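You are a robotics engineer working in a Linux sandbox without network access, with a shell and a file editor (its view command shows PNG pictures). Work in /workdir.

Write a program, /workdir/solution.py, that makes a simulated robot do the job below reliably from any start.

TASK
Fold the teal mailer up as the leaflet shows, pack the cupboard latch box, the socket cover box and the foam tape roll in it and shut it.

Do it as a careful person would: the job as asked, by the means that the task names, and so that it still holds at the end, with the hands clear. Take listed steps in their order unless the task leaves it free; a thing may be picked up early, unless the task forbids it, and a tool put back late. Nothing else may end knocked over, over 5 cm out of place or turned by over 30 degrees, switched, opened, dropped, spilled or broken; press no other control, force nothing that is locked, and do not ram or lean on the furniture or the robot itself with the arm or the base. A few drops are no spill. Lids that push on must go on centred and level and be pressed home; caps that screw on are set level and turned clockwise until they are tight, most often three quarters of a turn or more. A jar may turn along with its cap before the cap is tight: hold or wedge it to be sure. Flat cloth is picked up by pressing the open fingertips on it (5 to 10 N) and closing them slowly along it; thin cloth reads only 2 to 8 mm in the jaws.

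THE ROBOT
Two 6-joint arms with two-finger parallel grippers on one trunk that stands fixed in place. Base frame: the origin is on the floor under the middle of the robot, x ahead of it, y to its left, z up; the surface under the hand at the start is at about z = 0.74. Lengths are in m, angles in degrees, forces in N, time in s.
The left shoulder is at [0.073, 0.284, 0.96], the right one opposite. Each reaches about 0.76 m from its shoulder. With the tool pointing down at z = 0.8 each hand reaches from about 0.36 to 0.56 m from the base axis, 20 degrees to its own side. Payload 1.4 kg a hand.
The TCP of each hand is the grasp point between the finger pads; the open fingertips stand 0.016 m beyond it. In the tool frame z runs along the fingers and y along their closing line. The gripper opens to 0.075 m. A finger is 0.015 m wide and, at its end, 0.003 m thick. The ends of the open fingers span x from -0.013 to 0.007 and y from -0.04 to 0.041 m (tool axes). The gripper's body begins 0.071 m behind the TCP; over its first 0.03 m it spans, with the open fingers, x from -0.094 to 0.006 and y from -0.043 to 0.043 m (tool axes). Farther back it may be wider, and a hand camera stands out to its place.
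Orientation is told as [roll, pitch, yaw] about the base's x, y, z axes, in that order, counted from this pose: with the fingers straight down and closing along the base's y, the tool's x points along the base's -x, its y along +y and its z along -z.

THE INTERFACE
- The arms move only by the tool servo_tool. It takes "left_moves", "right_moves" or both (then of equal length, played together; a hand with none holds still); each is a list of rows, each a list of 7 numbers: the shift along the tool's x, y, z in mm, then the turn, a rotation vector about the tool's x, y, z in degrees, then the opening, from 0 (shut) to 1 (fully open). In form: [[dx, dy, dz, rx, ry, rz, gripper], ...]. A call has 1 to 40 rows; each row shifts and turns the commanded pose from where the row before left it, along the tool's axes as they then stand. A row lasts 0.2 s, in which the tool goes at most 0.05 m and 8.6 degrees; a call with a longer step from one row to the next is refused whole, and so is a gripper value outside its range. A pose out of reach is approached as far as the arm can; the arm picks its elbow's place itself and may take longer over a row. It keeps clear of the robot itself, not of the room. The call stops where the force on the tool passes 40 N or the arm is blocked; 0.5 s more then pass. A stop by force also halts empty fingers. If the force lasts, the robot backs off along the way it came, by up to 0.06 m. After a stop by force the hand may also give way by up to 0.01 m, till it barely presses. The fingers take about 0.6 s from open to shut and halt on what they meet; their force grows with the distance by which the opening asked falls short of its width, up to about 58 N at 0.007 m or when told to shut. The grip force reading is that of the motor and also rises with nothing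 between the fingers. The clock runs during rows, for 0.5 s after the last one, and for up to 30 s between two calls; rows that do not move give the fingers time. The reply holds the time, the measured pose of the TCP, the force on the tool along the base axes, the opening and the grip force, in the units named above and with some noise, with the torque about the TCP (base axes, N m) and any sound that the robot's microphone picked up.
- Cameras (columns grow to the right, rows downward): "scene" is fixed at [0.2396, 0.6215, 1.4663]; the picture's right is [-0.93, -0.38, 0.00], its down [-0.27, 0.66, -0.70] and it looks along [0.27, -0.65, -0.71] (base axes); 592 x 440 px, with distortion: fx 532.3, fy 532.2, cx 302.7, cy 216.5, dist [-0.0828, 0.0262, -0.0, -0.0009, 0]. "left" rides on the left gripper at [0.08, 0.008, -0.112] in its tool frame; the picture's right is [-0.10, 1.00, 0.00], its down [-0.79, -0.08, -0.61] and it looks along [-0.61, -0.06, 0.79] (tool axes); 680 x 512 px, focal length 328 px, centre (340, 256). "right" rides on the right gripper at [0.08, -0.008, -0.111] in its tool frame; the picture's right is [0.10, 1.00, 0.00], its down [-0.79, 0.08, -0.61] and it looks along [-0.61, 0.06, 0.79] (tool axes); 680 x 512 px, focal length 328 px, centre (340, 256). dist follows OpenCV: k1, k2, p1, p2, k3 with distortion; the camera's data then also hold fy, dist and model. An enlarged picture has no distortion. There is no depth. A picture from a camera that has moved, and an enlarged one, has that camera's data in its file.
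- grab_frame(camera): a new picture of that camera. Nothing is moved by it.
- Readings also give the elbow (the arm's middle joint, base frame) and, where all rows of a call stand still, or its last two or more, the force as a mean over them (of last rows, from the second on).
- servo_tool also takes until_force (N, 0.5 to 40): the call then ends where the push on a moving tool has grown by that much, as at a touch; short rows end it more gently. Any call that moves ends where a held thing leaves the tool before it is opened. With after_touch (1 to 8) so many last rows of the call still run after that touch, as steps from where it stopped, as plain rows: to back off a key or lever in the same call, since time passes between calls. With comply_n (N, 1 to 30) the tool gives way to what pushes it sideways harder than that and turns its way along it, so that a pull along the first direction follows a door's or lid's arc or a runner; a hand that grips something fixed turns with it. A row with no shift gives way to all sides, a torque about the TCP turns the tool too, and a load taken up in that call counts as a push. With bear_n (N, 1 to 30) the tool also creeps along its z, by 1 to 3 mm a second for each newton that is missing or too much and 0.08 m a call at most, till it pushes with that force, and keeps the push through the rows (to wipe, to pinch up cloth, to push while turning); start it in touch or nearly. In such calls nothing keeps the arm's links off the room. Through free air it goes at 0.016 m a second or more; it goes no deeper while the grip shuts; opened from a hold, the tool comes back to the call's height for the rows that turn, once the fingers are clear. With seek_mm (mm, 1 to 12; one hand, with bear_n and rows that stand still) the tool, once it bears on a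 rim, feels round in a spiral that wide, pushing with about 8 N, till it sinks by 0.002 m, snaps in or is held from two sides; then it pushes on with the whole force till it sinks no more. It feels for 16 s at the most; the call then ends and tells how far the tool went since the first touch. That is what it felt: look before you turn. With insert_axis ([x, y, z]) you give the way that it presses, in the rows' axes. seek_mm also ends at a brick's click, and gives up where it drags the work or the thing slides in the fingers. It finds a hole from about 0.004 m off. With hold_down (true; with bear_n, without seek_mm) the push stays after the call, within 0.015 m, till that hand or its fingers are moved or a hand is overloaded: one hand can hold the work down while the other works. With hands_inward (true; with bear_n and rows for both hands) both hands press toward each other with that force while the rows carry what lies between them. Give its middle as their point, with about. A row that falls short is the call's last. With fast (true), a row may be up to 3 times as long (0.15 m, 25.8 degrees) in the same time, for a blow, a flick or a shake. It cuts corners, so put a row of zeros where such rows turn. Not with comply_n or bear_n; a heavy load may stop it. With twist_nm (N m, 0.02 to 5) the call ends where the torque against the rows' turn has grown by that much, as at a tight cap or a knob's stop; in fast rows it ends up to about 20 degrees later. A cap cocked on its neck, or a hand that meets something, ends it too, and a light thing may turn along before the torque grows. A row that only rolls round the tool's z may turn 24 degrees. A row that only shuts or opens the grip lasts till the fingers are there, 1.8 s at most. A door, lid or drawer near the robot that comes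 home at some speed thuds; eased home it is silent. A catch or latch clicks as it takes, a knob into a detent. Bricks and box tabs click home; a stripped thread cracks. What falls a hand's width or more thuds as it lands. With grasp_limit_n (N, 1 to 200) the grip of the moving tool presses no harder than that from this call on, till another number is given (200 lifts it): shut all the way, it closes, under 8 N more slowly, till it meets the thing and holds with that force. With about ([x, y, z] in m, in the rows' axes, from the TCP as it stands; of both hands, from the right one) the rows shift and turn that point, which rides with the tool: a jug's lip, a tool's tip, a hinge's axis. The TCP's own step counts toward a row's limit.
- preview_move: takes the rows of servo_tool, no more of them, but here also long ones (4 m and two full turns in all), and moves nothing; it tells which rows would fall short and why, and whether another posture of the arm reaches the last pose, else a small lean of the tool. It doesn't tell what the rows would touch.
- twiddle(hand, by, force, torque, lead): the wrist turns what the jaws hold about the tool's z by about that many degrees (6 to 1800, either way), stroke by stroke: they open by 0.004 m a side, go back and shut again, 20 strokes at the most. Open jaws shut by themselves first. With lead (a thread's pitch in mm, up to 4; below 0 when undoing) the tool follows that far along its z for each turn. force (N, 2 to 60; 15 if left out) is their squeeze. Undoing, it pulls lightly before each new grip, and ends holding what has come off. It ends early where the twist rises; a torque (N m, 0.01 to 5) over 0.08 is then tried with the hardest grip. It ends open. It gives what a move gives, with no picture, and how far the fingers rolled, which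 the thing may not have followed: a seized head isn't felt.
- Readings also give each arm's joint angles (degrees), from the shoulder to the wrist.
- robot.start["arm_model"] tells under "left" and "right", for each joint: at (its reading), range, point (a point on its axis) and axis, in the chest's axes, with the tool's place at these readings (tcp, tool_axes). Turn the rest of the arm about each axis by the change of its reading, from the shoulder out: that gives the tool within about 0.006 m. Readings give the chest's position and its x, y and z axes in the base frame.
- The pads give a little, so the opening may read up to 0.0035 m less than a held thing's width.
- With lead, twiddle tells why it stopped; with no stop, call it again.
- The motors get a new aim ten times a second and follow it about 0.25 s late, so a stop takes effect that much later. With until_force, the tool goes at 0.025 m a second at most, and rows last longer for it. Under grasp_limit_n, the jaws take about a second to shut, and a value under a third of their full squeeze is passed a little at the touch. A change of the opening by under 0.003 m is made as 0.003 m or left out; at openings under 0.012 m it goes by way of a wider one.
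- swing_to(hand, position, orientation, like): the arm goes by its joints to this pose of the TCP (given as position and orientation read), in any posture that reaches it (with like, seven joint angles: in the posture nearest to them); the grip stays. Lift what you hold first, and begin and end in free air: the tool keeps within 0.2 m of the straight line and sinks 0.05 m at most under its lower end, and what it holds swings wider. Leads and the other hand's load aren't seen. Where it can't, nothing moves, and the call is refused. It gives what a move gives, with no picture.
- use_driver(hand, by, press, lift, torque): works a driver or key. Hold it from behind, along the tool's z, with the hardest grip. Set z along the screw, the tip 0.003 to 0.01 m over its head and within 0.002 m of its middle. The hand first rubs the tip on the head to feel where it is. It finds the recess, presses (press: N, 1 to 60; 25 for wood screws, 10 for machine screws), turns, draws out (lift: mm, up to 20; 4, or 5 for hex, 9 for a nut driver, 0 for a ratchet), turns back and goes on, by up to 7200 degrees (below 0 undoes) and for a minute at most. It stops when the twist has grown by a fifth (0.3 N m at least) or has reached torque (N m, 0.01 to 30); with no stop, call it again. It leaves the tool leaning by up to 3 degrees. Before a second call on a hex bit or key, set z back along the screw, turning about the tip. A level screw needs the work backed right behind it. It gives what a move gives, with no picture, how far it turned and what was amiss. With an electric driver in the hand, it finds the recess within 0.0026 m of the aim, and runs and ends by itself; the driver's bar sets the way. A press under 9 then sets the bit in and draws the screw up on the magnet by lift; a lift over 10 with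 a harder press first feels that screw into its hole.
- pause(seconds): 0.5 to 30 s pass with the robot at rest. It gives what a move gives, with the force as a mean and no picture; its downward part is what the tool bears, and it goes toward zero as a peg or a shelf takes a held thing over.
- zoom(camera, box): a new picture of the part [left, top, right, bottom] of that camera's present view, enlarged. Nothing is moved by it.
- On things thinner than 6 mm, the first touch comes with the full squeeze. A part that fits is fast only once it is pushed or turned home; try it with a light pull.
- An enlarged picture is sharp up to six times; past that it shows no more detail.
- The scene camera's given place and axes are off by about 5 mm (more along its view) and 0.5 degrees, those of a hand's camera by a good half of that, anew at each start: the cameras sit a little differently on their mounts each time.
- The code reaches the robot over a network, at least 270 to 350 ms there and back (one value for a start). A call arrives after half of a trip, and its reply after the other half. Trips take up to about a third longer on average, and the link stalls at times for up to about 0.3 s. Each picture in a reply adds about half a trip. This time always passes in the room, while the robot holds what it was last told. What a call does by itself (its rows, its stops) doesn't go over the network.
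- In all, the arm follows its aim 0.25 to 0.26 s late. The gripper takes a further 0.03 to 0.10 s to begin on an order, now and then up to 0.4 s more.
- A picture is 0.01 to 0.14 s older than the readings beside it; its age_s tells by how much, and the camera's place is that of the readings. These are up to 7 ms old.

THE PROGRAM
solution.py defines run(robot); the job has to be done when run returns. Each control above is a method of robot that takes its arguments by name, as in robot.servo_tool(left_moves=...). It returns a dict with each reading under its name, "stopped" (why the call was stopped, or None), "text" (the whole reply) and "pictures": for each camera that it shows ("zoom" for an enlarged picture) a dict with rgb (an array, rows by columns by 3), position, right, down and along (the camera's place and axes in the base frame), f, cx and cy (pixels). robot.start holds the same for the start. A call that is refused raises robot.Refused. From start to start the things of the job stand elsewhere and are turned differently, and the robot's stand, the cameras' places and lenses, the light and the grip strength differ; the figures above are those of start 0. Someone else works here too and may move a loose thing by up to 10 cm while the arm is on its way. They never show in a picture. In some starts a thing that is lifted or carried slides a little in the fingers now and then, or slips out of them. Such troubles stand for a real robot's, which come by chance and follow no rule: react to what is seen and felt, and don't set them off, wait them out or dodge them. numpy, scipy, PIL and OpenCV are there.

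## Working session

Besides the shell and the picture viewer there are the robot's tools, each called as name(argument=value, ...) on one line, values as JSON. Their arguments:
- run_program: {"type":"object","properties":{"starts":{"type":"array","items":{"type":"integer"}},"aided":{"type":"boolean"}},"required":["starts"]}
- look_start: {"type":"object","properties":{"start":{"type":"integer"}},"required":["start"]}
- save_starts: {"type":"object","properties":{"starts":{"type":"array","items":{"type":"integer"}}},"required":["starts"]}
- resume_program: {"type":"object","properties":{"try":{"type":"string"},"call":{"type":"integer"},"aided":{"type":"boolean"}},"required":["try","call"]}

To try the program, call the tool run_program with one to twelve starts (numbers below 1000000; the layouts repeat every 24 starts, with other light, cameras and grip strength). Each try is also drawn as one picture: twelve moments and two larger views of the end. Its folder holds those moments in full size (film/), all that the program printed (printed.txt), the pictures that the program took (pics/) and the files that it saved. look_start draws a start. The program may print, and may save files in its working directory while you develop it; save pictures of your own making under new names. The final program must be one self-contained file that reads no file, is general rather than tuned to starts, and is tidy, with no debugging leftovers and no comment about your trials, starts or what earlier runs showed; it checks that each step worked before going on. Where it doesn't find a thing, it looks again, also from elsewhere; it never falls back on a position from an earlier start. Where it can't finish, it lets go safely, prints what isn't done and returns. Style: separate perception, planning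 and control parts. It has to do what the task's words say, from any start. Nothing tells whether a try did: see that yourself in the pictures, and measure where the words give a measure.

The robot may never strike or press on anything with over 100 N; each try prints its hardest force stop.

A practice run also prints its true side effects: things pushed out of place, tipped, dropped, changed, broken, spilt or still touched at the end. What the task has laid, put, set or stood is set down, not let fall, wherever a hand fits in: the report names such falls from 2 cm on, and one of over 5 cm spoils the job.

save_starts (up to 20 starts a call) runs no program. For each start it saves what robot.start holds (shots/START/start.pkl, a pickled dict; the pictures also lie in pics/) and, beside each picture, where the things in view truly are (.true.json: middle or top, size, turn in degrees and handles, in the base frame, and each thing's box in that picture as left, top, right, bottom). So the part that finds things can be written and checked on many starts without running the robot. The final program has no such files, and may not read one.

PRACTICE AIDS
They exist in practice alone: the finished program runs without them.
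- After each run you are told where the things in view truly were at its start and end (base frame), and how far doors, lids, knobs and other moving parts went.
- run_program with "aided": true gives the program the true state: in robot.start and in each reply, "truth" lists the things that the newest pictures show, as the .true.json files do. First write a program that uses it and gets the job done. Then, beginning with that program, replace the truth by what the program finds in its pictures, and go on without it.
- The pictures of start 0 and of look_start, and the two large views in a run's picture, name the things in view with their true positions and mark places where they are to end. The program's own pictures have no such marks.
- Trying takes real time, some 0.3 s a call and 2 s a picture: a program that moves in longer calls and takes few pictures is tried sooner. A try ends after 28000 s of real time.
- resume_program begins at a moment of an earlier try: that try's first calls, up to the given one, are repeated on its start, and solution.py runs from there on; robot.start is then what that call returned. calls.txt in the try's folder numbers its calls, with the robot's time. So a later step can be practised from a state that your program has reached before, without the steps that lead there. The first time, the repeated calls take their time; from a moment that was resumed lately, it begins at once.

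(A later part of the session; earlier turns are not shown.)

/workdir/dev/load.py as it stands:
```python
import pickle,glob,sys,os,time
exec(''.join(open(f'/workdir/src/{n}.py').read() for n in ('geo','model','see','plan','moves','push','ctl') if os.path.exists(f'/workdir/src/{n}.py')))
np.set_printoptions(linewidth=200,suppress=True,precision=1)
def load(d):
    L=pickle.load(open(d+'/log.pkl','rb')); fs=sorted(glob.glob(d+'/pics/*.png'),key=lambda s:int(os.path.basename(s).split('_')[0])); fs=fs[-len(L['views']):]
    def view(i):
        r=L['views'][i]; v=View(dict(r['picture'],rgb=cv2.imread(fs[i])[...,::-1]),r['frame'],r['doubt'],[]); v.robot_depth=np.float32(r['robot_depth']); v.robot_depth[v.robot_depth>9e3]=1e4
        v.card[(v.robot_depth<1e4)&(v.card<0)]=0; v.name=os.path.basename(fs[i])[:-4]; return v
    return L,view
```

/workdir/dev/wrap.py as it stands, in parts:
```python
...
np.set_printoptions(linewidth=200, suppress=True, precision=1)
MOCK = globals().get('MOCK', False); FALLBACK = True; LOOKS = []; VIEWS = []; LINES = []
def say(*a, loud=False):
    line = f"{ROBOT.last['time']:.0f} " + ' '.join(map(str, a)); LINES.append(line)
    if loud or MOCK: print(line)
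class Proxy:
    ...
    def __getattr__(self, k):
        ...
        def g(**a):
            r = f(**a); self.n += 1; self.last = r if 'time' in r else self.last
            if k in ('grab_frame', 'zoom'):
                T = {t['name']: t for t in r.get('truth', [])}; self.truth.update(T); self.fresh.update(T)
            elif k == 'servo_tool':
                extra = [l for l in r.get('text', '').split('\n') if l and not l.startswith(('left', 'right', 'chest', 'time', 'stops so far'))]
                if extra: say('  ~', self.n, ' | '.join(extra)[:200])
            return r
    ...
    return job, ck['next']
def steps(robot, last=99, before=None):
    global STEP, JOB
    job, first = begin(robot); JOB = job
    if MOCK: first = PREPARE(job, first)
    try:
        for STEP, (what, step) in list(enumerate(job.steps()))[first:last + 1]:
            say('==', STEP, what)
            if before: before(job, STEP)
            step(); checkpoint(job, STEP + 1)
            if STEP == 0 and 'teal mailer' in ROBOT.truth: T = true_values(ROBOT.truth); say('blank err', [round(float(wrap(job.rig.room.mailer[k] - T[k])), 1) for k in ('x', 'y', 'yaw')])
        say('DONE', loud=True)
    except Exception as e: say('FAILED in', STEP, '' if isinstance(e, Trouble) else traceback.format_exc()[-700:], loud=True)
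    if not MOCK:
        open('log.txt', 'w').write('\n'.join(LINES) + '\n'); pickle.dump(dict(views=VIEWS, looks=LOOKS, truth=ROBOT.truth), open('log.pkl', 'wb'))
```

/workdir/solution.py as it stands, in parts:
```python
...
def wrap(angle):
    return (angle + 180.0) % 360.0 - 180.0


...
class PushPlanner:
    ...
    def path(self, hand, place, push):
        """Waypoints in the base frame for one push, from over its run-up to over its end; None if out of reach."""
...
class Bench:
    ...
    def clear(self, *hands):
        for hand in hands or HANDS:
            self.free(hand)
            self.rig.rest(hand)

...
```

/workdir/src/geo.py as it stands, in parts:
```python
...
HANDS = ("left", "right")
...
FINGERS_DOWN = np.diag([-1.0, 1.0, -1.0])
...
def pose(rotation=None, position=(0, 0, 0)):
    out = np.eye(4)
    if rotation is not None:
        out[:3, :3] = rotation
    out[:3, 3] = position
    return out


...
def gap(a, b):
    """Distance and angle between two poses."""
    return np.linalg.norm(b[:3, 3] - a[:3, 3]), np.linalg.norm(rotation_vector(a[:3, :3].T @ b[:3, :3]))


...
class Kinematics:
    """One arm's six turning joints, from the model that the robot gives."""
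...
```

```bash
cd /workdir && grep -n "sync\|def servo\|def move\|def run_rows\|cmd" dev/common.py | head -40; ls dev; grep -n "lag\|~" runs/056_start12/log.txt | head -30
```

```text
a.png
b.png
build.py
build.sh
cal.py
calfit.py
calib_fit.pkl
common.py
e1.py
e2.py
e3.py
exp1.py
exp2.py
exp3.py
exp4.py
harness.py
lib0.py
lib1.py
load.py
m.py
mkcal.py
mock.py
model0.py
ortho.py
ortho_raw.png
p.sh
parts.py
pnp.py
reach.py
selfcol.pkl
survey.py
survey0.png
survey1.png
survey2.png
survey2.py
survey3.png
t.py
t2.py
t3.py
t4.py
t5.py
t6.py
t7.py
t8.py
wrap.py
18:200   ~ 98 stopped in row 7 (right hand): the force on the tool passed its limit at 40 N (the readings are from after the stop); the commanded pose is now the measured one
34:366   ~ 164 stopped in row 7 (left hand): the force on the tool passed its limit at 40 N (the readings are from after the stop); the commanded pose is now the measured one
44:437   lag 193 l at [-89. -30.  44.] short by [ 7. -0. 14.]
56:543   lag 236 r at [ 34. -10.  55.] short by [  5.  -6. -16.]
```

```bash
cd /workdir && grep -n -i "sync\|command" dev/lib0.py dev/lib1.py dev/harness.py | head -40; grep -n "class Arm" -A75 dev/lib1.py | head -150
```

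```text
dev/lib1.py:2:    """commands in the true frame"""
dev/harness.py:35:            for h in HANDS: self.rig[h].offsets = np.array(CAL[self.st]['off'][h]); self.rig[h].resync()
```

```bash
cd /workdir && sed -n 1,80p dev/lib1.py; sed -n 1,60p dev/harness.py; grep -n "def " dev/common.py | head -80
```

```text
class Bot2(Bot):
    """commands in the true frame"""
    def __init__(self, robot, st=None):
        self.robot=robot; self.r=robot.start
        self.st=st if st is not None else min(CAL,key=lambda s:np.abs(np.array(CAL[s]['key'])-robot.start['left_position']).sum())
        c=CAL[self.st]; self.off={h:np.array(c['off'][h]) for h in HANDS}; self.M=np.array(c['M'])
        self.K={h:Kin(MODEL[h],np.array([0,0.0002,0.96])) for h in HANDS}
        self.cmd={h:read_pose(self.r,h) for h in HANDS}
        self.g={h:min(1,self.r[h+'_width']/0.075) for h in HANDS}
        self.q={h:joints(self.r,h) for h in HANDS}
        self.aim={h:self.true(h) for h in HANDS}
    def true(self,h,r=None):
        r=r or self.r; q,_=self.K[h].ik(read_pose(r,h),joints(r,h)); return self.K[h].fk(q+self.off[h])
    def conv(self,h,T):
        q,e=self.K[h].ik(T,self.q[h]+self.off[h]); self.q[h]=q-self.off[h]
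        if e>2e-3: print('   IK short',h,round(e,4),q.round())
        return self.K[h].fk(self.q[h])
    def move(self, left=None, right=None, g=None, step=0.02, turn=7.5, quiet=False, hold=0, **k):
        """left/right: lists of poses in the mailer frame"""
        W={h:([P] if isinstance(P,np.ndarray) else list(P)) for h,P in (('left',left),('right',right)) if P is not None}
        n=max(len(P) for P in W.values()); paths={h:[] for h in W}
        for i in range(n):
            G={h:self.M@P[min(i,len(P)-1)] for h,P in W.items()}
            m=max(len(line(self.aim[h],G[h],step,turn)) for h in W)
            for h in W:
                paths[h]+=[self.conv(h,lerp(self.aim[h],G[h],(j+1)/m)) for j in range(m)]; self.aim[h]=G[h]
        for h in W: paths[h]+=[paths[h][-1]]*hold
        if g is not None and not isinstance(g,dict): g={h:g for h in W}
        self.play(paths,g,quiet=True,**k)
        for h in W:
            if self.r['stopped']: self.aim[h]=self.true(h)
            if not quiet: self.say(h)
        return self.r
    def tipat(self,h,side=0): return ap(inv(self.M)@self.true(h),[0,side*self.r[h+'_width']/2,0.016])*1000
    def say(self,h):
        a=ap(inv(self.M)@self.aim[h],[0,0,0.016])*1000
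        snd=[l for l in self.r['text'].split('\n') if not l.startswith(('left','right','chest','time'))]
        print(f"t={self.r['time']} {h[0]} aim {a.round().tolist()} d {(self.tipat(h)-a).round(1).tolist()} F {self.r[h+'_wrist_force']} w {self.r[h+'_width']}",*snd)
    def relocate(self,T):
        m=T['teal mailer']; self.M=mailer_frame(T)

# ---- dev harness
import pickle, base64, json
np.set_printoptions(linewidth=200, suppress=True, precision=1)
MOCK = globals().get('MOCK', False); DEV = []; LOG = []
class Proxy:
    def __init__(self, robot, n=0, start=None): self._r = robot; self.n = n; self.start = start or robot.start; self.Refused = robot.Refused
    def __getattr__(self, k):
        f = getattr(self._r, k)
        def g(**a):
            r = f(**a); self.n += 1
            extra = [l for l in r.get('text', '').split('\n') if l and not l.startswith(('left', 'right', 'chest', 'time'))] if k == 'servo_tool' else []
            extra = [l for l in extra if not l.startswith('stops so far')]
            if extra: print('     ~', r.get('time'), ' | '.join(extra)[:300])
            return r
        return g
NAMES = {'front wall':'front','back wall':'back','lid':'lid','tuck flap':'flap'}
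def short(n):
    n = n.replace('teal mailer ', '')
    return NAMES.get(n, n.replace(' wall top', ' top').replace(' wall', '').replace(' lid wing', ' wing'))
def abbr(n): return n if ' ' not in n else ''.join(w[0] for w in n.split()).upper()
class Dev:
    def __init__(self, robot):
        DEV.append(self)
        if CKPT:
            cks = pickle.loads(base64.b64decode(CKPT)); ck = min(cks, key=lambda c: abs(c['time'] - robot.start['time']) + np.abs(np.array(c['lp']) - robot.start['left_position']).sum())
            self.__dict__.update(ck['dev']); self.robot = Proxy(robot, ck['n'])
            self.rig = Rig.__new__(Rig); self.rig.robot = self.robot; self.rig.arms = {}
            for h in HANDS:
                a = Arm.__new__(Arm); a.push = np.zeros(3); a.__dict__.update(ck['arms'][h]); k = Kinematics.__new__(Kinematics); k.__dict__.update(a.kinematics); a.kinematics = k; self.rig.arms[h] = a
            self.rig.take(robot.start)
        else:
            self.robot = Proxy(robot); self.rig = Rig(self.robot); self.folds = {}; self.things = {}
            self.st = min(CAL, key=lambda s: np.abs(np.array(CAL[s]['key']) - robot.start['left_position']).sum())
            for h in HANDS: self.rig[h].offsets = np.array(CAL[self.st]['off'][h]); self.rig[h].resync()
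            self.M = None; self.show(robot.start)
    def checkpoint(self, name):
        d = {k: v for k, v in self.__dict__.items() if k not in ('robot', 'rig')}
        arms = {h: dict(a.__dict__, kinematics=a.kinematics.__dict__) for h, a in self.rig.arms.items()}
        self.rig.take(self.robot.pause(seconds=0.5))
        pickle.dump(dict(dev=d, arms=arms, n=self.robot.n, time=self.rig.reply['time'], lp=self.rig.reply['left_position']), open(f'ck_{name}.pkl', 'wb')); print('CHECKPOINT', name, self.robot.n)
    def truth(self, label='', cam='scene', zoom=True, M=None, **folds):
        self.folds.update({k.replace('_', ' '): v for k, v in folds.items()})
        if MOCK:
            if M is not None: self.M = M
            return SNAP(self, label)
        if cam == 'scene' and zoom:
            c = self.scene; q = np.array([c['right'], c['down'], c['along']]) @ (apply(self.M, [20, 0, 50]) / 1000 - c['position'])
            u, v = q[:2] / q[2] * c['f'] + [c['cx'], c['cy']]; w = 0.27 / q[2] * c['f']
            r = self.robot.zoom(camera='scene', box=[int(max(0, u - w)), int(max(0, v - w * .75)), int(min(591, u + w)), int(min(439, v + w * .75))])
        else: r = self.robot.grab_frame(camera=cam)
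        return self.show(r, label)
    def show(self, r, label=''):
        if 'scene' in r.get('pictures', {}): self.scene = {k: v for k, v in r['pictures']['scene'].items() if k != 'rgb'}
        T = {t['name']: t for t in r.get('truth', [])}; self.things.update(T)
        now = {short(n): t['now'] for n, t in T.items() if 'now' in t}; self.folds.update(now)
        m = T.get('teal mailer')
        if m:
            yaw = m['yaw'] + 90; ax = [np.degrees(np.arctan2(t['axis'][1], t['axis'][0])) + d for n, d in (('left outer wall', 0), ('right outer wall', 180), ('front wall', -90), ('back wall', 90)) for t in [T.get('teal mailer ' + n)] if t]
            yaw += np.sum([wrap(a - yaw) for a in ax if abs(wrap(a - yaw)) < 2]) / (1 + len(ax))
1:def arc(r, a0, a1, n=None):
6:def trav(d,**P): return d.rig.travel({h:d.M@p for h,p in P.items()})
7:def where(d,h,y=0): return apply(inverse(d.M)@d.rig[h].tool,[0,y,TIP])
8:def hold(d,h,p,R,N=16,say=False):
12:def unhold(d,h,up=110):
14:def polar(h,sg,r,a,Fr=0,Ft=0):
18:def force(d,h): return inverse(d.M)[:3,:3]@d.rig[h].force
19:def wait(d,s): d.rig.take(d.robot.pause(seconds=s))
20:def front_wall(d):
37:def back_wall(d):
51:def squeeze(d):
59:def panel_point(folds,name,x,y,z=0):
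61:def carry(d,goal,hands=HANDS):
76:def ear(d,side,which,top=147,r=41):
78:    def P(a,F=0,r=r,back=0):
86:def strip_lift(d,side):
94:def strip_point(side,a,b,r=50,z=-3):
96:def strip_over(d,side):
98:    def P(a,tilt,F,g=0):
101:def strip_tuck(d,side):
103:    def P(b,F=3.3):
114:def strip_leave(d,side):
117:def straighten(d,side):
123:def hold_in(d,h,N=26):
125:def overfold(d,which,top=152):
127:    def P(h,a,Ft=0,r=58,down=0):
135:def lidframe(d,lid=None):
139:def hold_top(d,h,N=20,X=-15,T=55):
143:def unhold_top(d,h):
145:def pinch_lid(d,h,T=52):
148:def unpinch(d,h):
150:def flap(d,h,top=105):
152:    def P(a,F=0,off=0):
158:def wing(d,h,top=168,r=46,T=52):
160:    def P(a,F=0,off=0):
169:def wedge(d,h,a,f=111,r=48,F=0,lift=0,extra=0):
174:def close(d,h):
179:def press_lid(d,h):
181:    def P(a,u,F,R): L=lidframe(d,a); return tip(apply(L,[55.5,s*15,74.5+u]),R,y=s*g/2,x=5),-F*L[:3,0]
186:def tip_compliance(arm):
189:def sweep(d,h,P,angles,F,Fmax=8,gain=.7,say=True,**k):
198:def hold_top(d,h,N=20,X=-15,T=55,Y=87.5):
202:def flap(d,h,top=108):
204:    def P(a,off=0):
210:def wedge(d,h,a,f,g=None,r=46,lift=0):
215:def close(d,h):
222:def press_lid(d,h):
225:    def P(a): L=lidframe(d,a); return tip(apply(L,[55.5,s*15,74.5+u]),ori(-s*90,-s*5,np.interp(a,(62,66,76,90),(-35,-20,0,8))),y=s*g/2,x=5),-L[:3,0]
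229:def sweep(d,h,P,angles,F,Fmax=8,gain=.8,slack=5,say=True,**k):
241:def pinch_flap(d,h,T=55):
244:def unpinch(d,h,g=60,back=95):
246:def wedge(d,h,a,f,g=None,r=47,lift=0,more=0):
251:def close(d,h,FA=5.5):
256:def press_lid(d,h):
259:    def P(a): L=lidframe(d,a); return tip(apply(L,[55.5,-s*10,74.5+u]),ori(-s*90,-s*5,np.interp(a,(62,66,76,90),(-26,-15,-2,4))),y=s*65/2,x=5),-L[:3,0],65
```

```bash
cd /workdir && cat > dev/build.py <<'EOF'
"""python3 dev/build.py exp.py [RUNPREFIX:k ...]"""
import sys,glob,pickle,base64,py_compile,os,zlib
ck=''
if len(sys.argv)>2:
    cks=[]
    for spec in sys.argv[2:]:
        run,k=spec.split(':')
        for f in sorted(glob.glob(f'runs/{run}/ck_{k}.pkl') or glob.glob(f'runs/{run}*/ck_{k}.pkl')):
            c=pickle.load(open(f,'rb')); cks.append(c); print(f.split('/')[1],'call',c['n'])
    ck=base64.b64encode(zlib.compress(pickle.dumps(cks))).decode()
src=''.join(open(f'src/{n}.py').read() for n in ('geo','model','see','plan','moves','push','ctl','job') if os.path.exists(f'src/{n}.py'))
if sys.argv[1]!='final': src+=f'CKPT={ck!r}\n'+open('dev/wrap.py').read()+open('dev/'+sys.argv[1]).read()
open('solution.py','w').write(src); py_compile.compile('solution.py',doraise=True)
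EOF
python3 - <<'EOF'
s=open('/workdir/dev/wrap.py').read()
s=s.replace("LOOKS = []; VIEWS = []; LINES = []","LOOKS = []; VIEWS = []; LINES = []; CALLS = {}; JOB = None")
s=s.replace("""            if k in ('grab_frame', 'zoom'):
""","""            if not MOCK and k in ('servo_tool', 'pause'): CALLS[self.n] = dict(args=a, reply={x: y for x, y in r.items() if x not in ('pictures', 'truth')}, arms=JOB and {h: dict(command=m.command, aim=m.aim, push=m.push, posture=m.posture, shift=m.shift) for h, m in JOB.rig.arms.items()})
            if k in ('grab_frame', 'zoom'):
""")
s=s.replace("pickle.dump(dict(views=VIEWS,","pickle.dump(dict(calls=CALLS, views=VIEWS,")
open('/workdir/dev/wrap.py','w').write(s)
EOF
cat > dev/e1.py <<'EOF'
def run(robot):
    steps(robot, 4, after=lambda job: job.bench.clear())
EOF
python3 - <<'EOF'
s=open('/workdir/dev/wrap.py').read()
s=s.replace("def steps(robot, last=99, before=None):","def steps(robot, last=99, before=None, after=None):").replace("        say('DONE', loud=True)","        if after: after(job)\n        say('DONE', loud=True)")
open('/workdir/dev/wrap.py','w').write(s)
EOF
python3 dev/build.py e1.py 056_start9:3 056_start17:4; cat runs/056_start9/printed.txt | tail -5
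```

```text
056_start9 call 98
056_start17 call 128
220 TROUBLE 112 a move was stopped: stopped in row 7 (right hand): the force on the tool passed its limit at 40 N (the readings are from after the stop); the commanded pose is now the measured one
245 TROUBLE 123 a move was stopped: stopped in row 7 (right hand): the force on the tool passed its limit at 40 N (the readings are from after the stop); the commanded pose is now the measured one
317 TROUBLE 151 a move was stopped: stopped in row 7 (right hand): the force on the tool passed its limit at 40 N (the readings are from after the stop); the commanded pose is now the measured one
571 TROUBLE 244 could not raise the back wall
571 FAILED in 5 
```

resume_program(try="056_start9", call=98, aided=true)

```text
start 9: the program ran to its end; ended at 318 s after 46 calls; force stops 0; side effects: none; picture: runs/057_start9/film.png
truly, at the start (base frame, m): teal mailer middle [0.438, -0.071, 0.741], turned -89.0 degrees; cupboard latch box middle [0.394, 0.411, 0.749], turned 21.0 degrees; teal mailer inside top [0.442, -0.071, 0.743], turned -89.0 degrees; socket cover box middle [0.618, -0.295, 0.748], turned -68.0 degrees; foam tape roll middle [0.293, -0.255, 0.748], turned -163.0 degrees; teal mailer right front ear middle [0.351, -0.186, 0.741], turned to -0.0 degrees (shut 90.0, open 0.0); teal mailer right outer wall middle [0.44, -0.201, 0.741], turned to -0.0 degrees (shut 90.0, open 0.0); teal mailer front wall middle [0.347, -0.073, 0.741], turned to -0.0 degrees (shut 90.0, open 0.0); teal mailer right wall top middle [0.441, -0.241, 0.741], turned to 0.0 degrees (shut 90.0, open 0.0); teal mailer left front ear middle [0.346, 0.041, 0.741], turned to -0.0 degrees (shut 90.0, open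 0.0); teal mailer right inner wall middle [0.442, -0.28, 0.741], turned to 0.0 degrees (shut 90.0, open 0.0); teal mailer right back ear middle [0.529, -0.183, 0.741], turned to 0.0 degrees (shut 90.0, open 0.0); teal mailer left outer wall middle [0.435, 0.059, 0.741], turned to -0.0 degrees (shut 90.0, open 0.0); teal mailer back wall middle [0.528, -0.069, 0.741], turned to -0.0 degrees (shut 90.0, open 0.0); teal mailer left wall top middle [0.434, 0.099, 0.741], turned to 0.0 degrees (shut 90.0, open 0.0); teal mailer left inner wall middle [0.434, 0.138, 0.741], turned to 0.0 degrees (shut 90.0, open 0.0)
truly, at the end (base frame, m): teal mailer middle [0.42, 0.061, 0.741], turned -171.0 degrees; cupboard latch box middle [0.389, 0.483, 0.749], turned -2.0 degrees; teal mailer inside top [0.42, 0.057, 0.743], turned -171.0 degrees; socket cover box middle [0.391, -0.488, 0.748], turned -178.0 degrees; foam tape roll middle [0.505, -0.488, 0.748], turned -162.0 degrees; teal mailer front wall middle [0.409, 0.124, 0.776], turned to 74.0 degrees (shut 90.0, open 0.0); teal mailer tuck flap middle [0.463, -0.2, 0.741], turned to 0.0 degrees (shut 90.0, open 0.0); teal mailer right lid wing middle [0.341, -0.133, 0.742], turned to 0.0 degrees (shut 90.0, open 0.0); teal mailer right front ear middle [0.297, 0.106, 0.775], turned to 0.0 degrees (shut 90.0, open 0.0); teal mailer left front ear middle [0.522, 0.142, 0.775], turned to 0.0 degrees (shut 90.0, open 0.0); teal mailer lid middle [0.449, -0.116, 0.742], turned to -0.0 degrees (shut 90.0, open 0.0); teal mailer right back ear middle [0.322, -0.045, 0.742], turned to 0.0 degrees (shut 90.0, open 0.0); teal mailer right outer wall middle [0.292, 0.04, 0.742], turned to 0.0 degrees (shut 90.0, open 0.0); teal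 mailer right wall top middle [0.252, 0.034, 0.742], turned to -0.1 degrees (shut 90.0, open 0.0); teal mailer back wall middle [0.434, -0.028, 0.742], turned to 0.0 degrees (shut 90.0, open 0.0); teal mailer left lid wing middle [0.556, -0.098, 0.742], turned to 0.0 degrees (shut 90.0, open 0.0)
truly, parts that move: teal mailer right front ear turns from 90 (shut) to 0 (open) degrees: -0 at the start, -0 to -0 on the way, 0 at the end; teal mailer right outer wall turns from 90 (shut) to 0 (open) degrees: -0 at the start, -0 to 0.1 on the way, 0 at the end; teal mailer front wall turns from 90 (shut) to 0 (open) degrees: -0 at the start, -0 to 127.2 on the way, 74 at the end; teal mailer right wall top turns from 90 (shut) to 0 (open) degrees: 0 at the start, -0.1 to 0 on the way, -0.1 at the end; teal mailer left front ear turns from 90 (shut) to 0 (open) degrees: -0 at the start, -0 to -0 on the way, 0 at the end; teal mailer right inner wall turns from 90 (shut) to 0 (open) degrees: 0 at the start, 0 to 0.1 on the way, 0.1 at the end; teal mailer right back ear turns from 90 (shut) to 0 (open) degrees: 0 at the start, 0 to 0 on the way, 0 at the end; teal mailer left outer wall turns from 90 (shut) to 0 (open) degrees: -0 at the start, -0 to -0 on the way, 0 at the end
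318 DONE
```

resume_program(try="056_start17", call=128, aided=true)

```text
start 17: the program ran to its end; ended at 321 s after 22 calls; force stops 0; side effects: none; picture: runs/058_start17/film.png
truly, at the start (base frame, m): teal mailer middle [0.455, -0.011, 0.741], turned 125.0 degrees; cupboard latch box middle [0.441, 0.298, 0.749], turned -16.0 degrees; teal mailer inside top [0.452, -0.013, 0.743], turned 125.0 degrees; socket cover box middle [0.23, -0.325, 0.748], turned -100.0 degrees; foam tape roll middle [0.525, -0.406, 0.748], turned 116.0 degrees; teal mailer left lid wing middle [0.37, -0.202, 0.741], turned to 0.0 degrees (shut 90.0, open 0.0); teal mailer right wall top middle [0.358, 0.129, 0.741], turned to 0.0 degrees (shut 90.0, open 0.0); teal mailer right outer wall middle [0.381, 0.096, 0.741], turned to -0.0 degrees (shut 90.0, open 0.0); teal mailer right inner wall middle [0.336, 0.161, 0.741], turned to 0.0 degrees (shut 90.0, open 0.0); teal mailer right back ear middle [0.317, 0.032, 0.741], turned to 0.0 degrees (shut 90.0, open 0.0); teal mailer left back ear middle [0.447, -0.155, 0.741], turned to 0.0 degrees (shut 90.0, open 0.0); teal mailer lid middle [0.308, -0.113, 0.741], turned to -0.0 degrees (shut 90.0, open 0.0); teal mailer tuck flap middle [0.238, -0.162, 0.741], turned to -0.0 degrees (shut 90.0, open 0.0); teal mailer right front ear middle [0.463, 0.134, 0.741], turned to -0.0 degrees (shut 90.0, open 0.0); teal mailer right lid wing middle [0.246, -0.023, 0.741], turned to 0.0 degrees (shut 90.0, open 0.0); teal mailer back wall middle [0.381, -0.062, 0.741], turned to -0.0 degrees (shut 90.0, open 0.0)
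truly, at the end (base frame, m): teal mailer middle [0.376, 0.037, 0.741], turned 7.0 degrees; cupboard latch box middle [0.385, 0.486, 0.749], turned 3.0 degrees; teal mailer inside top [0.375, 0.041, 0.743], turned 7.0 degrees; socket cover box middle [0.267, -0.49, 0.748], turned -180.0 degrees; foam tape roll middle [0.385, -0.488, 0.748], turned 116.0 degrees; teal mailer tuck flap middle [0.345, 0.3, 0.742], turned to -0.1 degrees (shut 90.0, open 0.0); teal mailer lid middle [0.355, 0.215, 0.742], turned to 0.0 degrees (shut 90.0, open 0.0); teal mailer right lid wing middle [0.463, 0.228, 0.742], turned to 0.0 degrees (shut 90.0, open 0.0); teal mailer left lid wing middle [0.246, 0.202, 0.742], turned to 0.4 degrees (shut 90.0, open 0.0); teal mailer back wall middle [0.365, 0.127, 0.741], turned to -0.0 degrees (shut 90.0, open 0.0); teal mailer right back ear middle [0.478, 0.139, 0.742], turned to 0.0 degrees (shut 90.0, open 0.0); teal mailer left back ear middle [0.252, 0.112, 0.742], turned to 0.0 degrees (shut 90.0, open 0.0); teal mailer left front ear middle [0.27, -0.038, 0.776], turned to 0.0 degrees (shut 90.0, open 0.0); teal mailer front wall middle [0.383, -0.025, 0.777], turned to 75.8 degrees (shut 90.0, open 0.0); teal mailer right outer wall middle [0.505, 0.052, 0.742], turned to 0.0 degrees (shut 90.0, open 0.0); teal mailer left outer wall middle [0.247, 0.022, 0.742], turned to 0.0 degrees (shut 90.0, open 0.0)
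truly, parts that move: teal mailer left lid wing turns from 90 (shut) to 0 (open) degrees: 0 at the start, 0 to 0.5 on the way, 0.4 at the end; teal mailer right wall top turns from 90 (shut) to 0 (open) degrees: 0 at the start, 0 to 0 on the way, -0 at the end; teal mailer right outer wall turns from 90 (shut) to 0 (open) degrees: -0 at the start, -0 to 0.1 on the way, 0 at the end; teal mailer right inner wall turns from 90 (shut) to 0 (open) degrees: 0 at the start, 0 to 0.2 on the way, 0.1 at the end; teal mailer right back ear turns from 90 (shut) to 0 (open) degrees: 0 at the start, 0 to 0 on the way, 0 at the end; teal mailer left back ear turns from 90 (shut) to 0 (open) degrees: 0 at the start, 0 to 0 on the way, 0 at the end; teal mailer lid turns from 90 (shut) to 0 (open) degrees: -0 at the start, -0 to -0 on the way, 0 at the end; teal mailer tuck flap turns from 90 (shut) to 0 (open) degrees: -0 at the start, -0.1 to -0 on the way, -0.1 at the end
321 DONE
```

```bash
cd /workdir && cat runs/057_start9/log.txt | cut -c1-200; cat runs/058_start17/log.txt | cut -c1-200; python3 - <<'EOF'
exec(open('dev/load.py').read())
L=pickle.load(open('runs/058_start17/log.pkl','rb'))
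for n,c in L['calls'].items():
    r=c['reply']; h='left'
    rot=Rotation.from_euler("xyz", r[h+'_orientation'], degrees=True).as_matrix()@FINGERS_DOWN
    read=pose(rot,1000*np.array(r[h+'_position'])+c['arms'][h]['shift'])
    cmd=c['arms'][h]['command']
    print(n,list(c['args']), 'cmd-read',(cmd[:3,3]-read[:3,3]).round(),round(gap(cmd,read)[1]),'F',r[h+'_wrist_force'],np.array(r[h+'_joint angles']))
print(L['calls'][133]['reply']['text'])
print(Kinematics.__init__ and pickle.load(open('shots/0/start.pkl','rb'))['arm_model']['left']['range'])
EOF
```

```text
195 == 3 lay the blank sideways
203 look#0 n103 l3 0.1s [436. -69.   1.] 
214 look#1 n107 r2 0.1s [386. -37. -28.] 
227 look#2 n111 r2 0.1s [434. -46. -36.] 
242 look#3 n115 r2 0.1s [412.  29. -67.] 
258 look#4 n120 l2 0.1s [419.  63. -81.] 
260 CK 4 121
260 == 4 raise the front wall
266 look#5 n124 r1 0.1s [418.  64. -80.] 
274 look#6 n128 l1 0.0s [416.  64. -81.] 
284 look#7 n133 l2 0.2s [418.  66. -80.] front=10 ERR y=5
307 look#8 n140 l2 0.1s [420.  64. -81.] front=74
310 CK 5 141
318 DONE
267 == 4 raise the front wall
270 look#0 n130 l1 0.0s [374.  36.  96.] 
277 look#1 n134 r1 0.0s [374.  36.  97.] 
288 look#2 n139 r2 0.1s [374.  36.  97.] front=7
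310 look#3 n146 r2 0.2s [374.  38.  97.] front=76
312 CK 5 147
316   lag 148 l at [ 60.  52. 105.] short by [ 11.  12. -19.]
321 DONE
129 ['left_moves'] cmd-read [ 1. -2.  3.] 0 F [4.6, -2.5, -0.5] [ 27.7  -0.2   0.  140.1   8.6  76.5  39.8]
131 ['left_moves'] cmd-read [ 1. -1. -1.] 0 F [-3.3, 2.1, 1.6] [ 33.1  25.9   0.  134.5 -13.4  78.9  44.5]
132 ['left_moves'] cmd-read [-72.  76. -61.] 23 F [-0.1, 0.2, 17.1] [ 33.3  28.9   0.  134.7 -15.6  79.3  44.9]
133 ['right_moves'] cmd-read [-72.  76. -61.] 23 F [0.2, -0.4, 16.3] [ 33.3  28.9   0.  134.7 -15.6  79.3  44.9]
135 ['right_moves'] cmd-read [-72.  76. -61.] 23 F [-0.5, 0.3, 16.3] [ 33.3  28.9   0.  134.7 -15.6  79.3  44.9]
136 ['right_moves', 'left_moves'] cmd-read [-48.  31. -46.] 13 F [-0.3, 8.8, 16.2] [ 33.4  28.8   0.  134.8 -16.4  78.9  45.1]
137 ['right_moves', 'left_moves'] cmd-read [-54.  56. -51.] 18 F [0.3, 1.3, 11.5] [ 33.1  28.8   0.  134.8 -16.2  79.   45.1]
140 ['right_moves'] cmd-read [-54.  56. -51.] 18 F [0.9, 0.3, 11.0] [ 33.1  28.8   0.  134.8 -16.2  79.   45.1]
141 ['right_moves'] cmd-read [-54.  56. -51.] 18 F [2.0, 1.1, 11.8] [ 33.1  28.8   0.  134.9 -16.3  79.   45.1]
142 ['right_moves'] cmd-read [-54.  56. -51.] 18 F [0.5, -0.7, 11.6] [ 33.1  28.8   0.  134.9 -16.3  79.   45.1]
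143 ['seconds'] cmd-read [-54.  56. -51.] 18 F [-0.3, -0.3, 11.1] [ 33.1  28.8   0.  134.9 -16.3  78.9  45.1]
144 ['right_moves'] cmd-read [-54.  56. -51.] 18 F [1.0, 0.5, 11.6] [ 33.1  28.8   0.  134.9 -16.3  78.9  45.1]
147 ['seconds'] cmd-read [-54.  56. -51.] 18 F [0.4, 1.0, 11.0] [ 33.1  28.8   0.  134.9 -16.3  78.9  45.1]
148 ['left_moves'] cmd-read [-12.   8. -19.] 7 F [2.7, -1.7, -2.0] [ 27.2  -2.9   0.  141.5   2.5  73.6  41.9]
149 ['left_moves'] cmd-read [-5.  2.  2.] 8 F [-5.3, -1.4, -2.5] [ -4.4   8.2   0.  106.8  57.8  83.4  -5. ]
150 ['right_moves'] cmd-read [-5.  1.  2.] 8 F [-1.0, -1.2, -0.4] [ -4.6   8.1   0.  106.8  57.8  83.5  -5.1]
time: 277.2
left_position: [0.336, 0.0451, 0.7601]
left_orientation: [-30.2, -15.3, 12.6]
left_wrist_force: [0.2, -0.4, 16.3]
left_torque: [-0.05, 0.17, 0.0]
left_width: 0.0
left_grip_force: 41.8
left_joint angles: [33.3, 28.9, 0.0, 134.7, -15.6, 79.3, 44.9]
left_elbow: [0.1828, 0.219, 1.1908]
right_position: [0.3585, -0.0877, 0.8215]
right_orientation: [12.6, -0.7, 7.0]
right_wrist_force: [-0.7, -1.4, 1.5]
right_torque: [-0.11, 0.06, 0.1]
right_width: 0.0399
right_grip_force: 0.0
right_joint angles: [27.8, 32.8, 0.0, 100.3, 41.7, 78.5, 21.2]
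right_elbow: [0.204, -0.2241, 1.1819]
right joints allow a turn about the tool's z of: [100.0, -140.0]
chest position: [-0.0002, -0.0, 0.9601]
chest axes: [[1.0, 0.0, 0.0002], [0.0, 1.0, 0.0001], [-0.0002, -0.0001, 1.0]]
[[-148.0, 173.0], [-88.0, 118.0], [0.0, 0.0], [2.0, 175.0], [-88.0, 88.0], [2.0, 178.0], [-118.0, 118.0]]
```

```bash
cd /workdir && python3 - <<'EOF'
exec(open('dev/load.py').read())
L=pickle.load(open('runs/058_start17/log.pkl','rb'))
c=L['calls'][132]; print(c['reply']['text']); print(np.array(c['args']['left_moves'])); print([k for k in c['reply']])
L=pickle.load(open('runs/057_start9/log.pkl','rb'))
for n,c in L['calls'].items():
    r=c['reply']
    for h in HANDS:
        if h+'_moves' not in c['args']: continue
        rot=Rotation.from_euler("xyz", r[h+'_orientation'], degrees=True).as_matrix()@FINGERS_DOWN
        read=pose(rot,1000*np.array(r[h+'_position'])+c['arms'][h]['shift'])
        cmd=c['arms'][h]['command']
        print(n,h[0],len(c['args'][h+'_moves']), 'cmd-read',(cmd[:3,3]-read[:3,3]).round(),round(gap(cmd,read)[1]),'F',r[h+'_wrist_force'],np.array(r[h+'_joint angles']))
print(np.array(L['calls'][105]['args']['right_moves']))
EOF
```

```text
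time: 275.1
left_position: [0.3359, 0.0451, 0.76]
left_orientation: [-30.2, -15.3, 12.6]
left_wrist_force: [-0.1, 0.2, 17.1]
left_torque: [-0.04, 0.23, -0.03]
left_width: 0.0
left_grip_force: 41.4
left_joint angles: [33.3, 28.9, 0.0, 134.7, -15.6, 79.3, 44.9]
left_elbow: [0.1828, 0.219, 1.1908]
left hand out of reach, approached as far as the arm can: row 9 (row 9: the arm would meet the robot's body; short by 0.007 m and 1.0 degrees)
right_position: [0.3443, -0.3081, 0.9287]
right_orientation: [-1.4, 0.4, 0.6]
right_wrist_force: [0.7, 0.9, -1.5]
right_torque: [0.02, -0.03, 0.0]
right_width: 0.0
right_grip_force: 40.4
right_joint angles: [-0.6, 13.7, 0.0, 101.0, 65.7, 91.4, -1.2]
right_elbow: [0.1419, -0.3011, 1.217]
left joints allow a turn about the tool's z of: [0.0, -70.0]
chest position: [-0.0002, -0.0, 0.9601]
chest axes: [[1.0, 0.0, 0.0002], [0.0, 1.0, 0.0], [-0.0002, 0.0, 1.0]]
[[ 1.2  2.2  3.6 -0.   0.   0.   0. ]
 [ 1.2  2.2  3.6 -0.   0.   0.   0. ]
 [ 1.2  2.2  3.6  0.  -0.  -0.   0. ]
 [ 8.8 13.2  1.4 -2.7  1.3 -0.2  0. ]
 [ 8.8 13.1  1.5 -2.7  1.3 -0.1  0. ]
 [ 8.8 13.   1.5 -2.7  1.4 -0.1  0. ]
 [ 8.9 12.9  1.6 -2.7  1.4 -0.   0. ]
 [ 8.9 12.8  1.7 -2.7  1.4  0.   0. ]
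 [ 9.  12.7  1.7 -2.7  1.4  0.1  0. ]
 [ 9.  12.6  1.8 -2.7  1.4  0.1  0. ]
 [ 9.  12.5  1.9 -2.6  1.5  0.2  0. ]
 [ 0.   0.   0.   0.   0.   0.   0. ]]
['stopped', 'text', 'time', 'left_position', 'left_orientation', 'left_wrist_force', 'left_torque', 'left_width', 'left_grip_force', 'left_joint angles', 'left_elbow', 'left hand out of reach, approached as far as the arm can', 'right_position', 'right_orientation', 'right_wrist_force', 'right_torque', 'right_width', 'right_grip_force', 'right_joint angles', 'right_elbow', "left joints allow a turn about the tool's z of", 'chest position', 'chest axes']
99 l 6 cmd-read [-3.  1.  1.] 1 F [-0.2, 1.4, -1.0] [-1.8 15.4  0.  98.3 67.5 88.6  0.4]
100 r 13 cmd-read [0. 1. 0.] 1 F [0.5, -1.0, -1.4] [ -2.   11.4   0.  103.2  63.1  89.7  -3.7]
104 r 9 cmd-read [-1.  1. -1.] 0 F [-11.2, -0.3, 0.9] [ 1.  55.7  0.  61.6 59.3 89.7 -1.9]
105 r 30 cmd-read [1. 1. 2.] 1 F [-3.0, 1.6, -2.0] [  2.5  17.3   0.  127.6  32.7  90.2  32. ]
108 r 28 cmd-read [-2. -0. -2.] 1 F [-3.5, -7.9, 1.3] [ 65.2  45.6   0.   79.9  51.1  89.7 -42.7]
109 r 25 cmd-read [ 1. -1.  4.] 1 F [-3.1, -5.8, -0.6] [ 55.2  63.6   0.   47.6  66.2  89.1 -40.8]
112 r 30 cmd-read [ 1. -1.  0.] 1 F [5.6, 2.4, -1.7] [  6.2  28.3   0.  110.5  38.9  89.8  40.7]
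113 r 31 cmd-read [1. 1. 2.] 1 F [1.2, -0.3, -3.3] [ 39.8  14.    0.  132.1  31.4  90.2 109.1]
116 r 21 cmd-read [ 1. -2.  3.] 1 F [-6.4, 1.6, -3.0] [ -1.6  11.1   0.  104.1  62.3  89.7  -3.3]
117 l 14 cmd-read [ 1.  0. -3.] 0 F [-8.8, 16.6, 0.1] [62.6 63.1  0.  47.1 71.  88.8 -2.4]
118 l 24 cmd-read [2. 2. 3.] 0 F [4.4, -7.7, -2.1] [ 60.5  40.8   0.   90.2  50.6  88.6 -20.5]
122 l 12 cmd-read [-4. -1.  2.] 1 F [-4.5, -1.4, -1.3] [-1.8 15.5  0.  98.5 67.1 89.   0.2]
123 r 9 cmd-read [-2. -1. -2.] 0 F [-6.1, -3.7, 0.0] [ 33.5  23.5   0.  109.1  17.9  72.2  30.9]
125 r 6 cmd-read [ 0.  0. -2.] 0 F [-4.7, -3.8, 1.9] [ 38.1  42.7   0.  101.6   5.3  73.9  34.5]
126 r 12 cmd-read [-63. -84. -83.] 23 F [-1.1, -0.4, 23.7] [ 38.2  45.    0.  101.9   4.4  74.2  34.8]
127 l 6 cmd-read [-2. -0. -2.] 0 F [0.6, 1.5, 2.5] [ 11.6  27.7   0.  108.3  40.1  76.1  24. ]
129 l 4 cmd-read [-1. -0. -2.] 0 F [-0.1, 1.2, 1.9] [ 11.7  34.    0.  112.1  30.   76.1  24.2]
130 l 20 cmd-read [ 26. -70.  28.] 18 F [-3.0, 17.5, 3.4] [ 16.2  32.3   0.  107.8  35.8  76.7  28.4]
130 r 20 cmd-read [-62. -41. -72.] 15 F [1.7, -6.1, 23.0] [ 38.5  44.9   0.  101.6   3.6  73.9  35. ]
131 l 13 cmd-read [-2.  1. -1.] 0 F [1.4, -0.8, 3.9] [  1.3  33.4   0.  118.8  21.6  54.8  15.8]
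131 r 13 cmd-read [-47. -62. -69.] 17 F [1.0, -1.9, 18.2] [ 38.1  44.8   0.  101.7   4.1  73.9  34.8]
134 l 1 cmd-read [-0.  1. -1.] 0 F [-1.8, -1.6, -0.3] [  1.   33.5   0.  118.7  21.7  54.8  15.5]
135 l 20 cmd-read [-1.  2.  2.] 0 F [1.8, -0.7, -1.9] [  2.2  30.3   0.  117.2  25.9  55.   16.5]
136 l 23 cmd-read [ 0. -3. -4.] 1 F [1.4, 3.3, 3.4] [ 12.7  37.2   0.  116.9   4.8  45.3  33.6]
138 l 13 cmd-read [-0. -0.  3.] 0 F [1.9, 0.0, -3.9] [ -1.9  23.4   0.  113.7  36.3  41.7  13.7]
142 l 9 cmd-read [-1.  2.  3.] 1 F [-0.3, 0.0, -2.6] [-1.6 15.6  0.  98.5 67.7 88.6  0.9]
143 r 12 cmd-read [-2. -2.  1.] 0 F [5.2, 5.0, -0.6] [ 33.7  24.2   0.  108.8  17.4  72.3  31.1]
144 r 9 cmd-read [ 1. -1.  4.] 1 F [-6.7, 1.2, -3.8] [ -1.8  11.4   0.  103.9  62.5  89.5  -3.5]
[[  0.5  -0.   10.5  -0.    0.   -0.    0. ]
 [  0.5  -0.   10.5  -0.    0.    0.    0. ]
 [  0.5  -0.   10.5  -0.    0.    0.    0. ]
 [  0.5  -0.   10.5  -0.    0.    0.    0. ]
 [  3.3   0.1  16.5  -0.    0.5   0.    0. ]
 [  8.8   0.3  -0.7   0.   -0.   -0.    0. ]
 [  8.8   0.3  -0.7   0.   -0.   -0.    0. ]
 [ 10.1  -0.2  -0.8   0.   -0.    1.8   0. ]
 [ 10.1  -0.5  -0.8   0.   -0.    1.8   0. ]
 [ 10.1  -0.9  -0.8   0.   -0.    1.8   0. ]
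 [ 10.1  -0.2  -0.8   0.   -0.    1.8   0. ]
 [ 10.1  -0.5  -0.8   0.   -0.    1.8   0. ]
 [ 10.1  -0.8  -0.8   0.   -0.    1.8   0. ]
 [ 10.1  -0.2  -0.8   0.   -0.    1.8   0. ]
 [ 10.1  -0.5  -0.8   0.   -0.    1.8   0. ]
 [ 10.1  -0.8  -0.8   0.   -0.    1.8   0. ]
 [ 10.2  -0.1  -0.8   0.   -0.    1.8   0. ]
 [ 10.2  -0.4  -0.8   0.   -0.    1.8   0. ]
 [ 10.2  -0.7  -0.8   0.   -0.    1.8   0. ]
 [ 10.2  -0.1  -0.7   0.   -0.    1.8   0. ]
 [ 10.2  -0.4  -0.7   0.   -0.    1.8   0. ]
 [ 10.2  -0.7  -0.7  -0.   -0.    1.8   0. ]
 [ 10.3  -0.   -0.7  -0.   -0.    1.8   0. ]
 [ 10.3  -0.3  -0.7  -0.   -0.    1.8   0. ]
 [ 10.3  -0.6  -0.7  -0.   -0.    1.8   0. ]
 [ -8.   -0.5   0.5   0.   -0.   -0.    0. ]
 [ -0.6   0.7 -13.3  -0.1   0.    0.    0. ]
 [ -0.6   0.7 -13.3  -0.1   0.    0.    0. ]
 [ -0.6   0.7 -13.3  -0.1   0.    0.    0. ]
 [ -0.6   0.7 -13.4  -0.1   0.   -0.    0. ]]
```

```bash
cd /workdir && grep -n "preview" dev/*.py | cut -c1-220 | head; grep -l "preview" runs/*/calls.txt | head; for d in $(grep -l "preview" runs/*/calls.txt | head -3); do head -c 1200 $(dirname $d)/printed.txt; echo; echo ---; done; sed -n '160,166p' runs/056_start12/calls.txt; sed -n '28,60p' runs/056_start12/log.txt | cut -c1-150
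```

```text
runs/004_start0/calls.txt
runs/015_start10/calls.txt
runs/016_start10/calls.txt
[
{
"name": "teal mailer",
"centre": [
0.33,
-0.142,
0.741
],
"size": [
0.186,
0.108,
0.003
],
"yaw": -84.0,
"tilt": 0,
"foot_top_z": [
0.74,
0.743
]
},
{
"name": "cupboard latch box",
"centre": [
0.3
['Refused', 'start']
1.59 times; it has an f, cx and cy of its own dict_keys(['stopped', 'text', '1.59 times; it has an f, cx and cy of its own', 'truth', 'pictures'])
time: 5.3
left_position: [0.2734, -0.017, 0.9533]
left_orientation: [-0.1, -0.5, -0.2]
left_wrist_force: [-0.5, -0.3, -0.4]
left_mean force: [-0.11, 0.18, -0.08]
left_torque: [0.02, 0.0, 0.05]
left_width: 0.0
left_grip_force: 42.7
left_joint angles: [51.0, 30.7, 0.0, 71.5, 77.4, 90.3, 50.8]
left_elbow: [0.157, 0.18, 1.187]
right_position: [0.2563, -0.2989, 0.9985]
right_orientation: [0.3, -0.1, 0.4]
right_wrist_force: [0.2, 0.6, -0.1]
right_mean force: [0.16, 0.03, -0.11]
right_torque: [0.0, 0.0, 0.02]
right_width: 0.075
right_grip_force: 0.0
right_joint angles: [0.2, -6.9, 0.0, 106.9, 79.9, 89.7, -0.2]
right_elbow: [0.0482, -0.3001, 1.222]
left joints allow a turn about the tool's z of: [180.0, -60.0]
chest position: [-0.0001, 0.0001, 0.9601]
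chest axes: [[1.0, 0.0, 0.0], [0.0, 1.0, 0.0], [0.0, 0.0, 1.0]] dict_keys(['s
---
  [] [379. -50.] 4.0  
    t=7.2 r aim [ -0. -30. -25.] d [ 0.3  2.3 26.4] ang 0.3 F [-5.5 -3.2 12.7] w 75.0
    t=9.8 r aim [ -0. -30. -25.] d [11.4 12.9 26.7] ang 3.5 F [ 4.2  2.4 12.3] w 75.0
  [turn 45 press 28] [378. -50.] 5.8  
    t=17.1 r aim [  0. -30. -17.] d [ 0.9  2.9 18.8] ang 0.7 F [-1.6 -1.1  9.3] w 75.0
    t=19.8 r aim [  0. -30. -17.] d [ 4.2  3.8 19.1] ang 1.4 F [3.9 1.4 8.3] w 75.0
  [turn -45 press 20] [381. -49.] 2.9  
    t=27.5 l aim [ 31.  85. -11.] d [ -7.5  38.7 104.9] ang 2.7 F [1.  0.4 2.4] w 0.0
    t=27.5 r aim [-31. -85. -11.] d [ 2.3  5.3 87.7] ang 2.8 F [ 0.2 -0.3  0.8] w 0.0
     ~ 28.6 stops so far: 1 | stopped in row 2 (left hand): the arm was blocked (arm near the other arm); the commanded pose is now the measured one
STOPPED stopped in row 2 (left hand): the arm was blocked (arm near the other arm); the commanded pose is now the measured one
    t=28.6 l aim [ 22. 124.  93.] d [0. 0. 0.] ang 0.0 F [-1.   0.2 -0.1] w 0.0
    t=28.6 r aim [-29. -80.  77.] d [0. 0. 0.] ang 0.0 F [0.8 0.3 0.4] w 0.0
     ~ 29.7 stops so far: 1
     ~ 31.2 stops so far: 1
  [two 35 (0, 0)] [381. -49.] 2.9  
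     ~ 33.4 stops so far: 1
     ~ 34.9 stops so far: 1
  
---
  [] [379. -50.] 4.0  
closed v 5 1
    t=10.1 r aim [43. 30. -2.] d [ 2.3 -3.3  5.3] ang 0.3 F [-2.1 -2.   0.9] w 0.0
  [] [378. -39.] 4.0  
closed v 10 -1
    t=18.6 r aim [ 37. -70.  -7.] d [ 5.4 16.3  9.3] ang 3.0 F [2.6 2.8 3. ] w 0.0
  [] [378. -59.] 4.5  
closed v 20 1
    t=27.2 r aim [ 44.  30. -17.] d [  0.9 -16.2  19.4] ang 2.4 F [-1.5 -4.1  6.3] w 0.0
  [] [379. -38.] 4.5  
rx25 8 -1
    t=36.3 r aim [ 36. -70.  -5.] d [ 4.4 13.1  8.4] ang 2.8 F [1.8 2.5 0.5] w 0.0
  [] [378. -58.] 4.7  
rx25 8 1
    t=44.8 r aim [44. 30. -5.] d [ 2.  -2.5  9.1] ang 0.7 F [-2.2 -1.6  4. ] w 0.0
  [] [379. -29.] 4.0  
ry-25 8 -1
    t=54.1 r aim [ 37. -70.  -5.] d [11.3 17.2 10.9] ang 4.2 F [1.9 2.7 1.5] w 0.0
  [] [385. -46.] 4.5  
ry-25 8 1
    t=62.5 r aim [44. 30. -5.] d [ 7.  -9.5 10.8] ang 2.3 F [-1.2 -2.8  3. ] w 0.0
  [] [393. -21.] 4.0  
   IK short right 68 [29. 75. 28. 83. 83. 29.]
   IK short right 56 [29. 77. 28. 82. 83. 29.]
   IK short right 44 [29. 80. 28. 82. 83. 29.]
   IK short right 41 [29. 80. 28. 82. 83. 29.]
   IK short right 38 [29. 81. 28. 81. 83. 29.]
   IK short right 35 [29. 82. 28. 81. 83. 29.]
   IK short right 37 [29. 82. 28. 82. 83. 28.]
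   IK short right 
---
160 360.6 s servo_tool
161 360.9 s grab_frame
162 361.3 s zoom
163 363.6 s servo_tool
164 365.7 s servo_tool
165 367.5 s servo_tool
166 371.9 s servo_tool
294 look#11 n138 l2 0.1s [518. 107. -85.] 
308 look#12 n143 r2 0.1s [526. 165. -96.] 
323 look#13 n148 l2 0.1s [512. 116. -87.] 
332 look#14 n152 l2 0.1s [504.  51. -85.] 
346 look#15 n157 r2 0.1s [501. 130. -97.] 
361 look#16 n162 l2 0.1s [487.  85. -89.] 
366   ~ 164 stopped in row 7 (left hand): the force on the tool passed its limit at 40 N (the readings are from after the stop); the commanded pose is
366 TROUBLE 164 a move was stopped: stopped in row 7 (left hand): the force on the tool passed its limit at 40 N (the readings are from after the stop
372 look#17 n169 l3 0.2s [486.  85. -89.] 
384 look#18 n173 l2 0.1s [475.  22. -86.] 
399 look#19 n178 r2 0.1s [465.  78. -89.] 
414 look#20 n183 l2 0.1s [447.  12. -86.] 
416 CK 4 184
416 == 4 raise the front wall
422 look#21 n187 r1 0.0s [450.  12. -86.] 
430 look#22 n191 l1 0.0s [445.  12. -86.]  ERR x=-5
437   lag 193 l at [-89. -30.  44.] short by [ 7. -0. 14.]
440 look#23 n196 l2 0.2s [448.  13. -86.] front=5
463 look#24 n203 l2 0.1s [449.  12. -86.] front=6
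486 look#25 n210 l2 0.2s [449.  13. -86.] front=76
488 CK 5 211
488 == 5 raise the back wall
496 look#26 n215 l1 0.1s [448.  13. -86.] 
503   grip left 2.7
509 look#27 n222 l2 0.1s [411.  30. -92.] 
511 look#28 n225 l2 0.1s [410.  29. -92.] 
519 look#29 n229 r1 0.0s [410.  27. -92.] 
532 look#30 n234 r2 0.4s [410.  28. -92.] back=-0 lid=7
543   lag 236 r at [ 34. -10.  55.] short by [  5.  -6. -16.]
552 look#31 n241 r3 0.9s [412.  29. -93.] back=59 lid=7 flap=-1
556 CK 6 242
556 == 6 set both walls upright
583 look#32 n252 r3 0.9s [412.  45. -93.] back=84 front=77 lid=10
```

```bash
cd /workdir && grep -n -i -B1 -A3 "preview" runs/004_start0/solution.py runs/015_start10/solution.py runs/016_start10/solution.py | cut -c1-260 | head -60; grep -n -i "short\|reach" runs/004_start0/printed.txt runs/015_start10/printed.txt runs/016_start10/printed.txt | grep -v "IK short" | cut -c1-400 | head -20
```

```text
runs/004_start0/solution.py-18-    print(r.get('truth'))
runs/004_start0/solution.py:19:    r=robot.preview_move(left_moves=[[-500,0,0,0,0,0,0]])
runs/004_start0/solution.py-20-    print(r['text'], r.keys())
runs/004_start0/solution.py-21-    r=robot.grab_frame(camera='left')
runs/004_start0/solution.py-22-    print(r['text'], r.keys())
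--
runs/015_start10/solution.py-366-        D=inverse(a.command)@T
runs/015_start10/solution.py:367:        r=d.robot.preview_move(right_moves=[[*map(float,D[:3,3]),*map(float,rotation_vector(D[:3,:3])),0.0]]); print({k:v for k,v in r.items() if k!='pictures'})
--
runs/016_start10/solution.py-362-            rows=[[*map(float,D[:3,3]),*map(float,rotation_vector(D[:3,:3])),0.0] for p,q in zip(P,P[1:]) for D in [inverse(p)@q]]
runs/016_start10/solution.py:363:            try: r=robot.preview_move(right_moves=rows)
runs/016_start10/solution.py-364-            except robot.Refused as e: print(e); continue
runs/016_start10/solution.py-365-            log.append((rig['left'].angles,a.angles,P,r['text']))
runs/016_start10/solution.py-366-    pickle.dump((robot.start['arm_model'],log),open('prev.pkl','wb'))
runs/004_start0/printed.txt:72:left hand would fall short: row 1 (row 1: joint 4 at its end (1 is at the shoulder); short by 0.421 m and 0.0 degrees; no clear posture reaches the last pose from here) dict_keys(['stopped', 'text', 'left hand would fall short', 'truth', 'pictures'])
runs/015_start10/printed.txt:47:{'stopped': None, 'text': 'right hand would fall short: row 1 (row 1: the arm would meet the other arm; short by 0.145 m and 11.0 degrees; no clear posture reaches the last pose from here)', 'right hand would fall short': 'row 1 (row 1: the arm would meet the other arm; short by 0.145 m and 11.0 degrees; no clear posture reaches the last pose from here)', 'truth': [
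runs/015_start10/printed.txt:48:{'stopped': None, 'text': "right hand would fall short: row 1 (row 1: the arm would meet the robot's body; short by 0.063 m and 7.0 degrees; no clear posture reaches the last pose from here)", 'right hand would fall short': "row 1 (row 1: the arm would meet the robot's body; short by 0.063 m and 7.0 degrees; no clear posture reaches the last pose from here)", 'truth
runs/015_start10/printed.txt:49:{'stopped': None, 'text': 'right hand would fall short: row 1 (row 1: the arm would meet the other arm; short by 0.237 m and 13.0 degrees; no clear posture reaches the last pose from here)', 'right hand would fall short': 'row 1 (row 1: the arm would meet the other arm; short by 0.237 m and 13.0 degrees; no clear posture reaches the last pose from here)', 'truth': [
```

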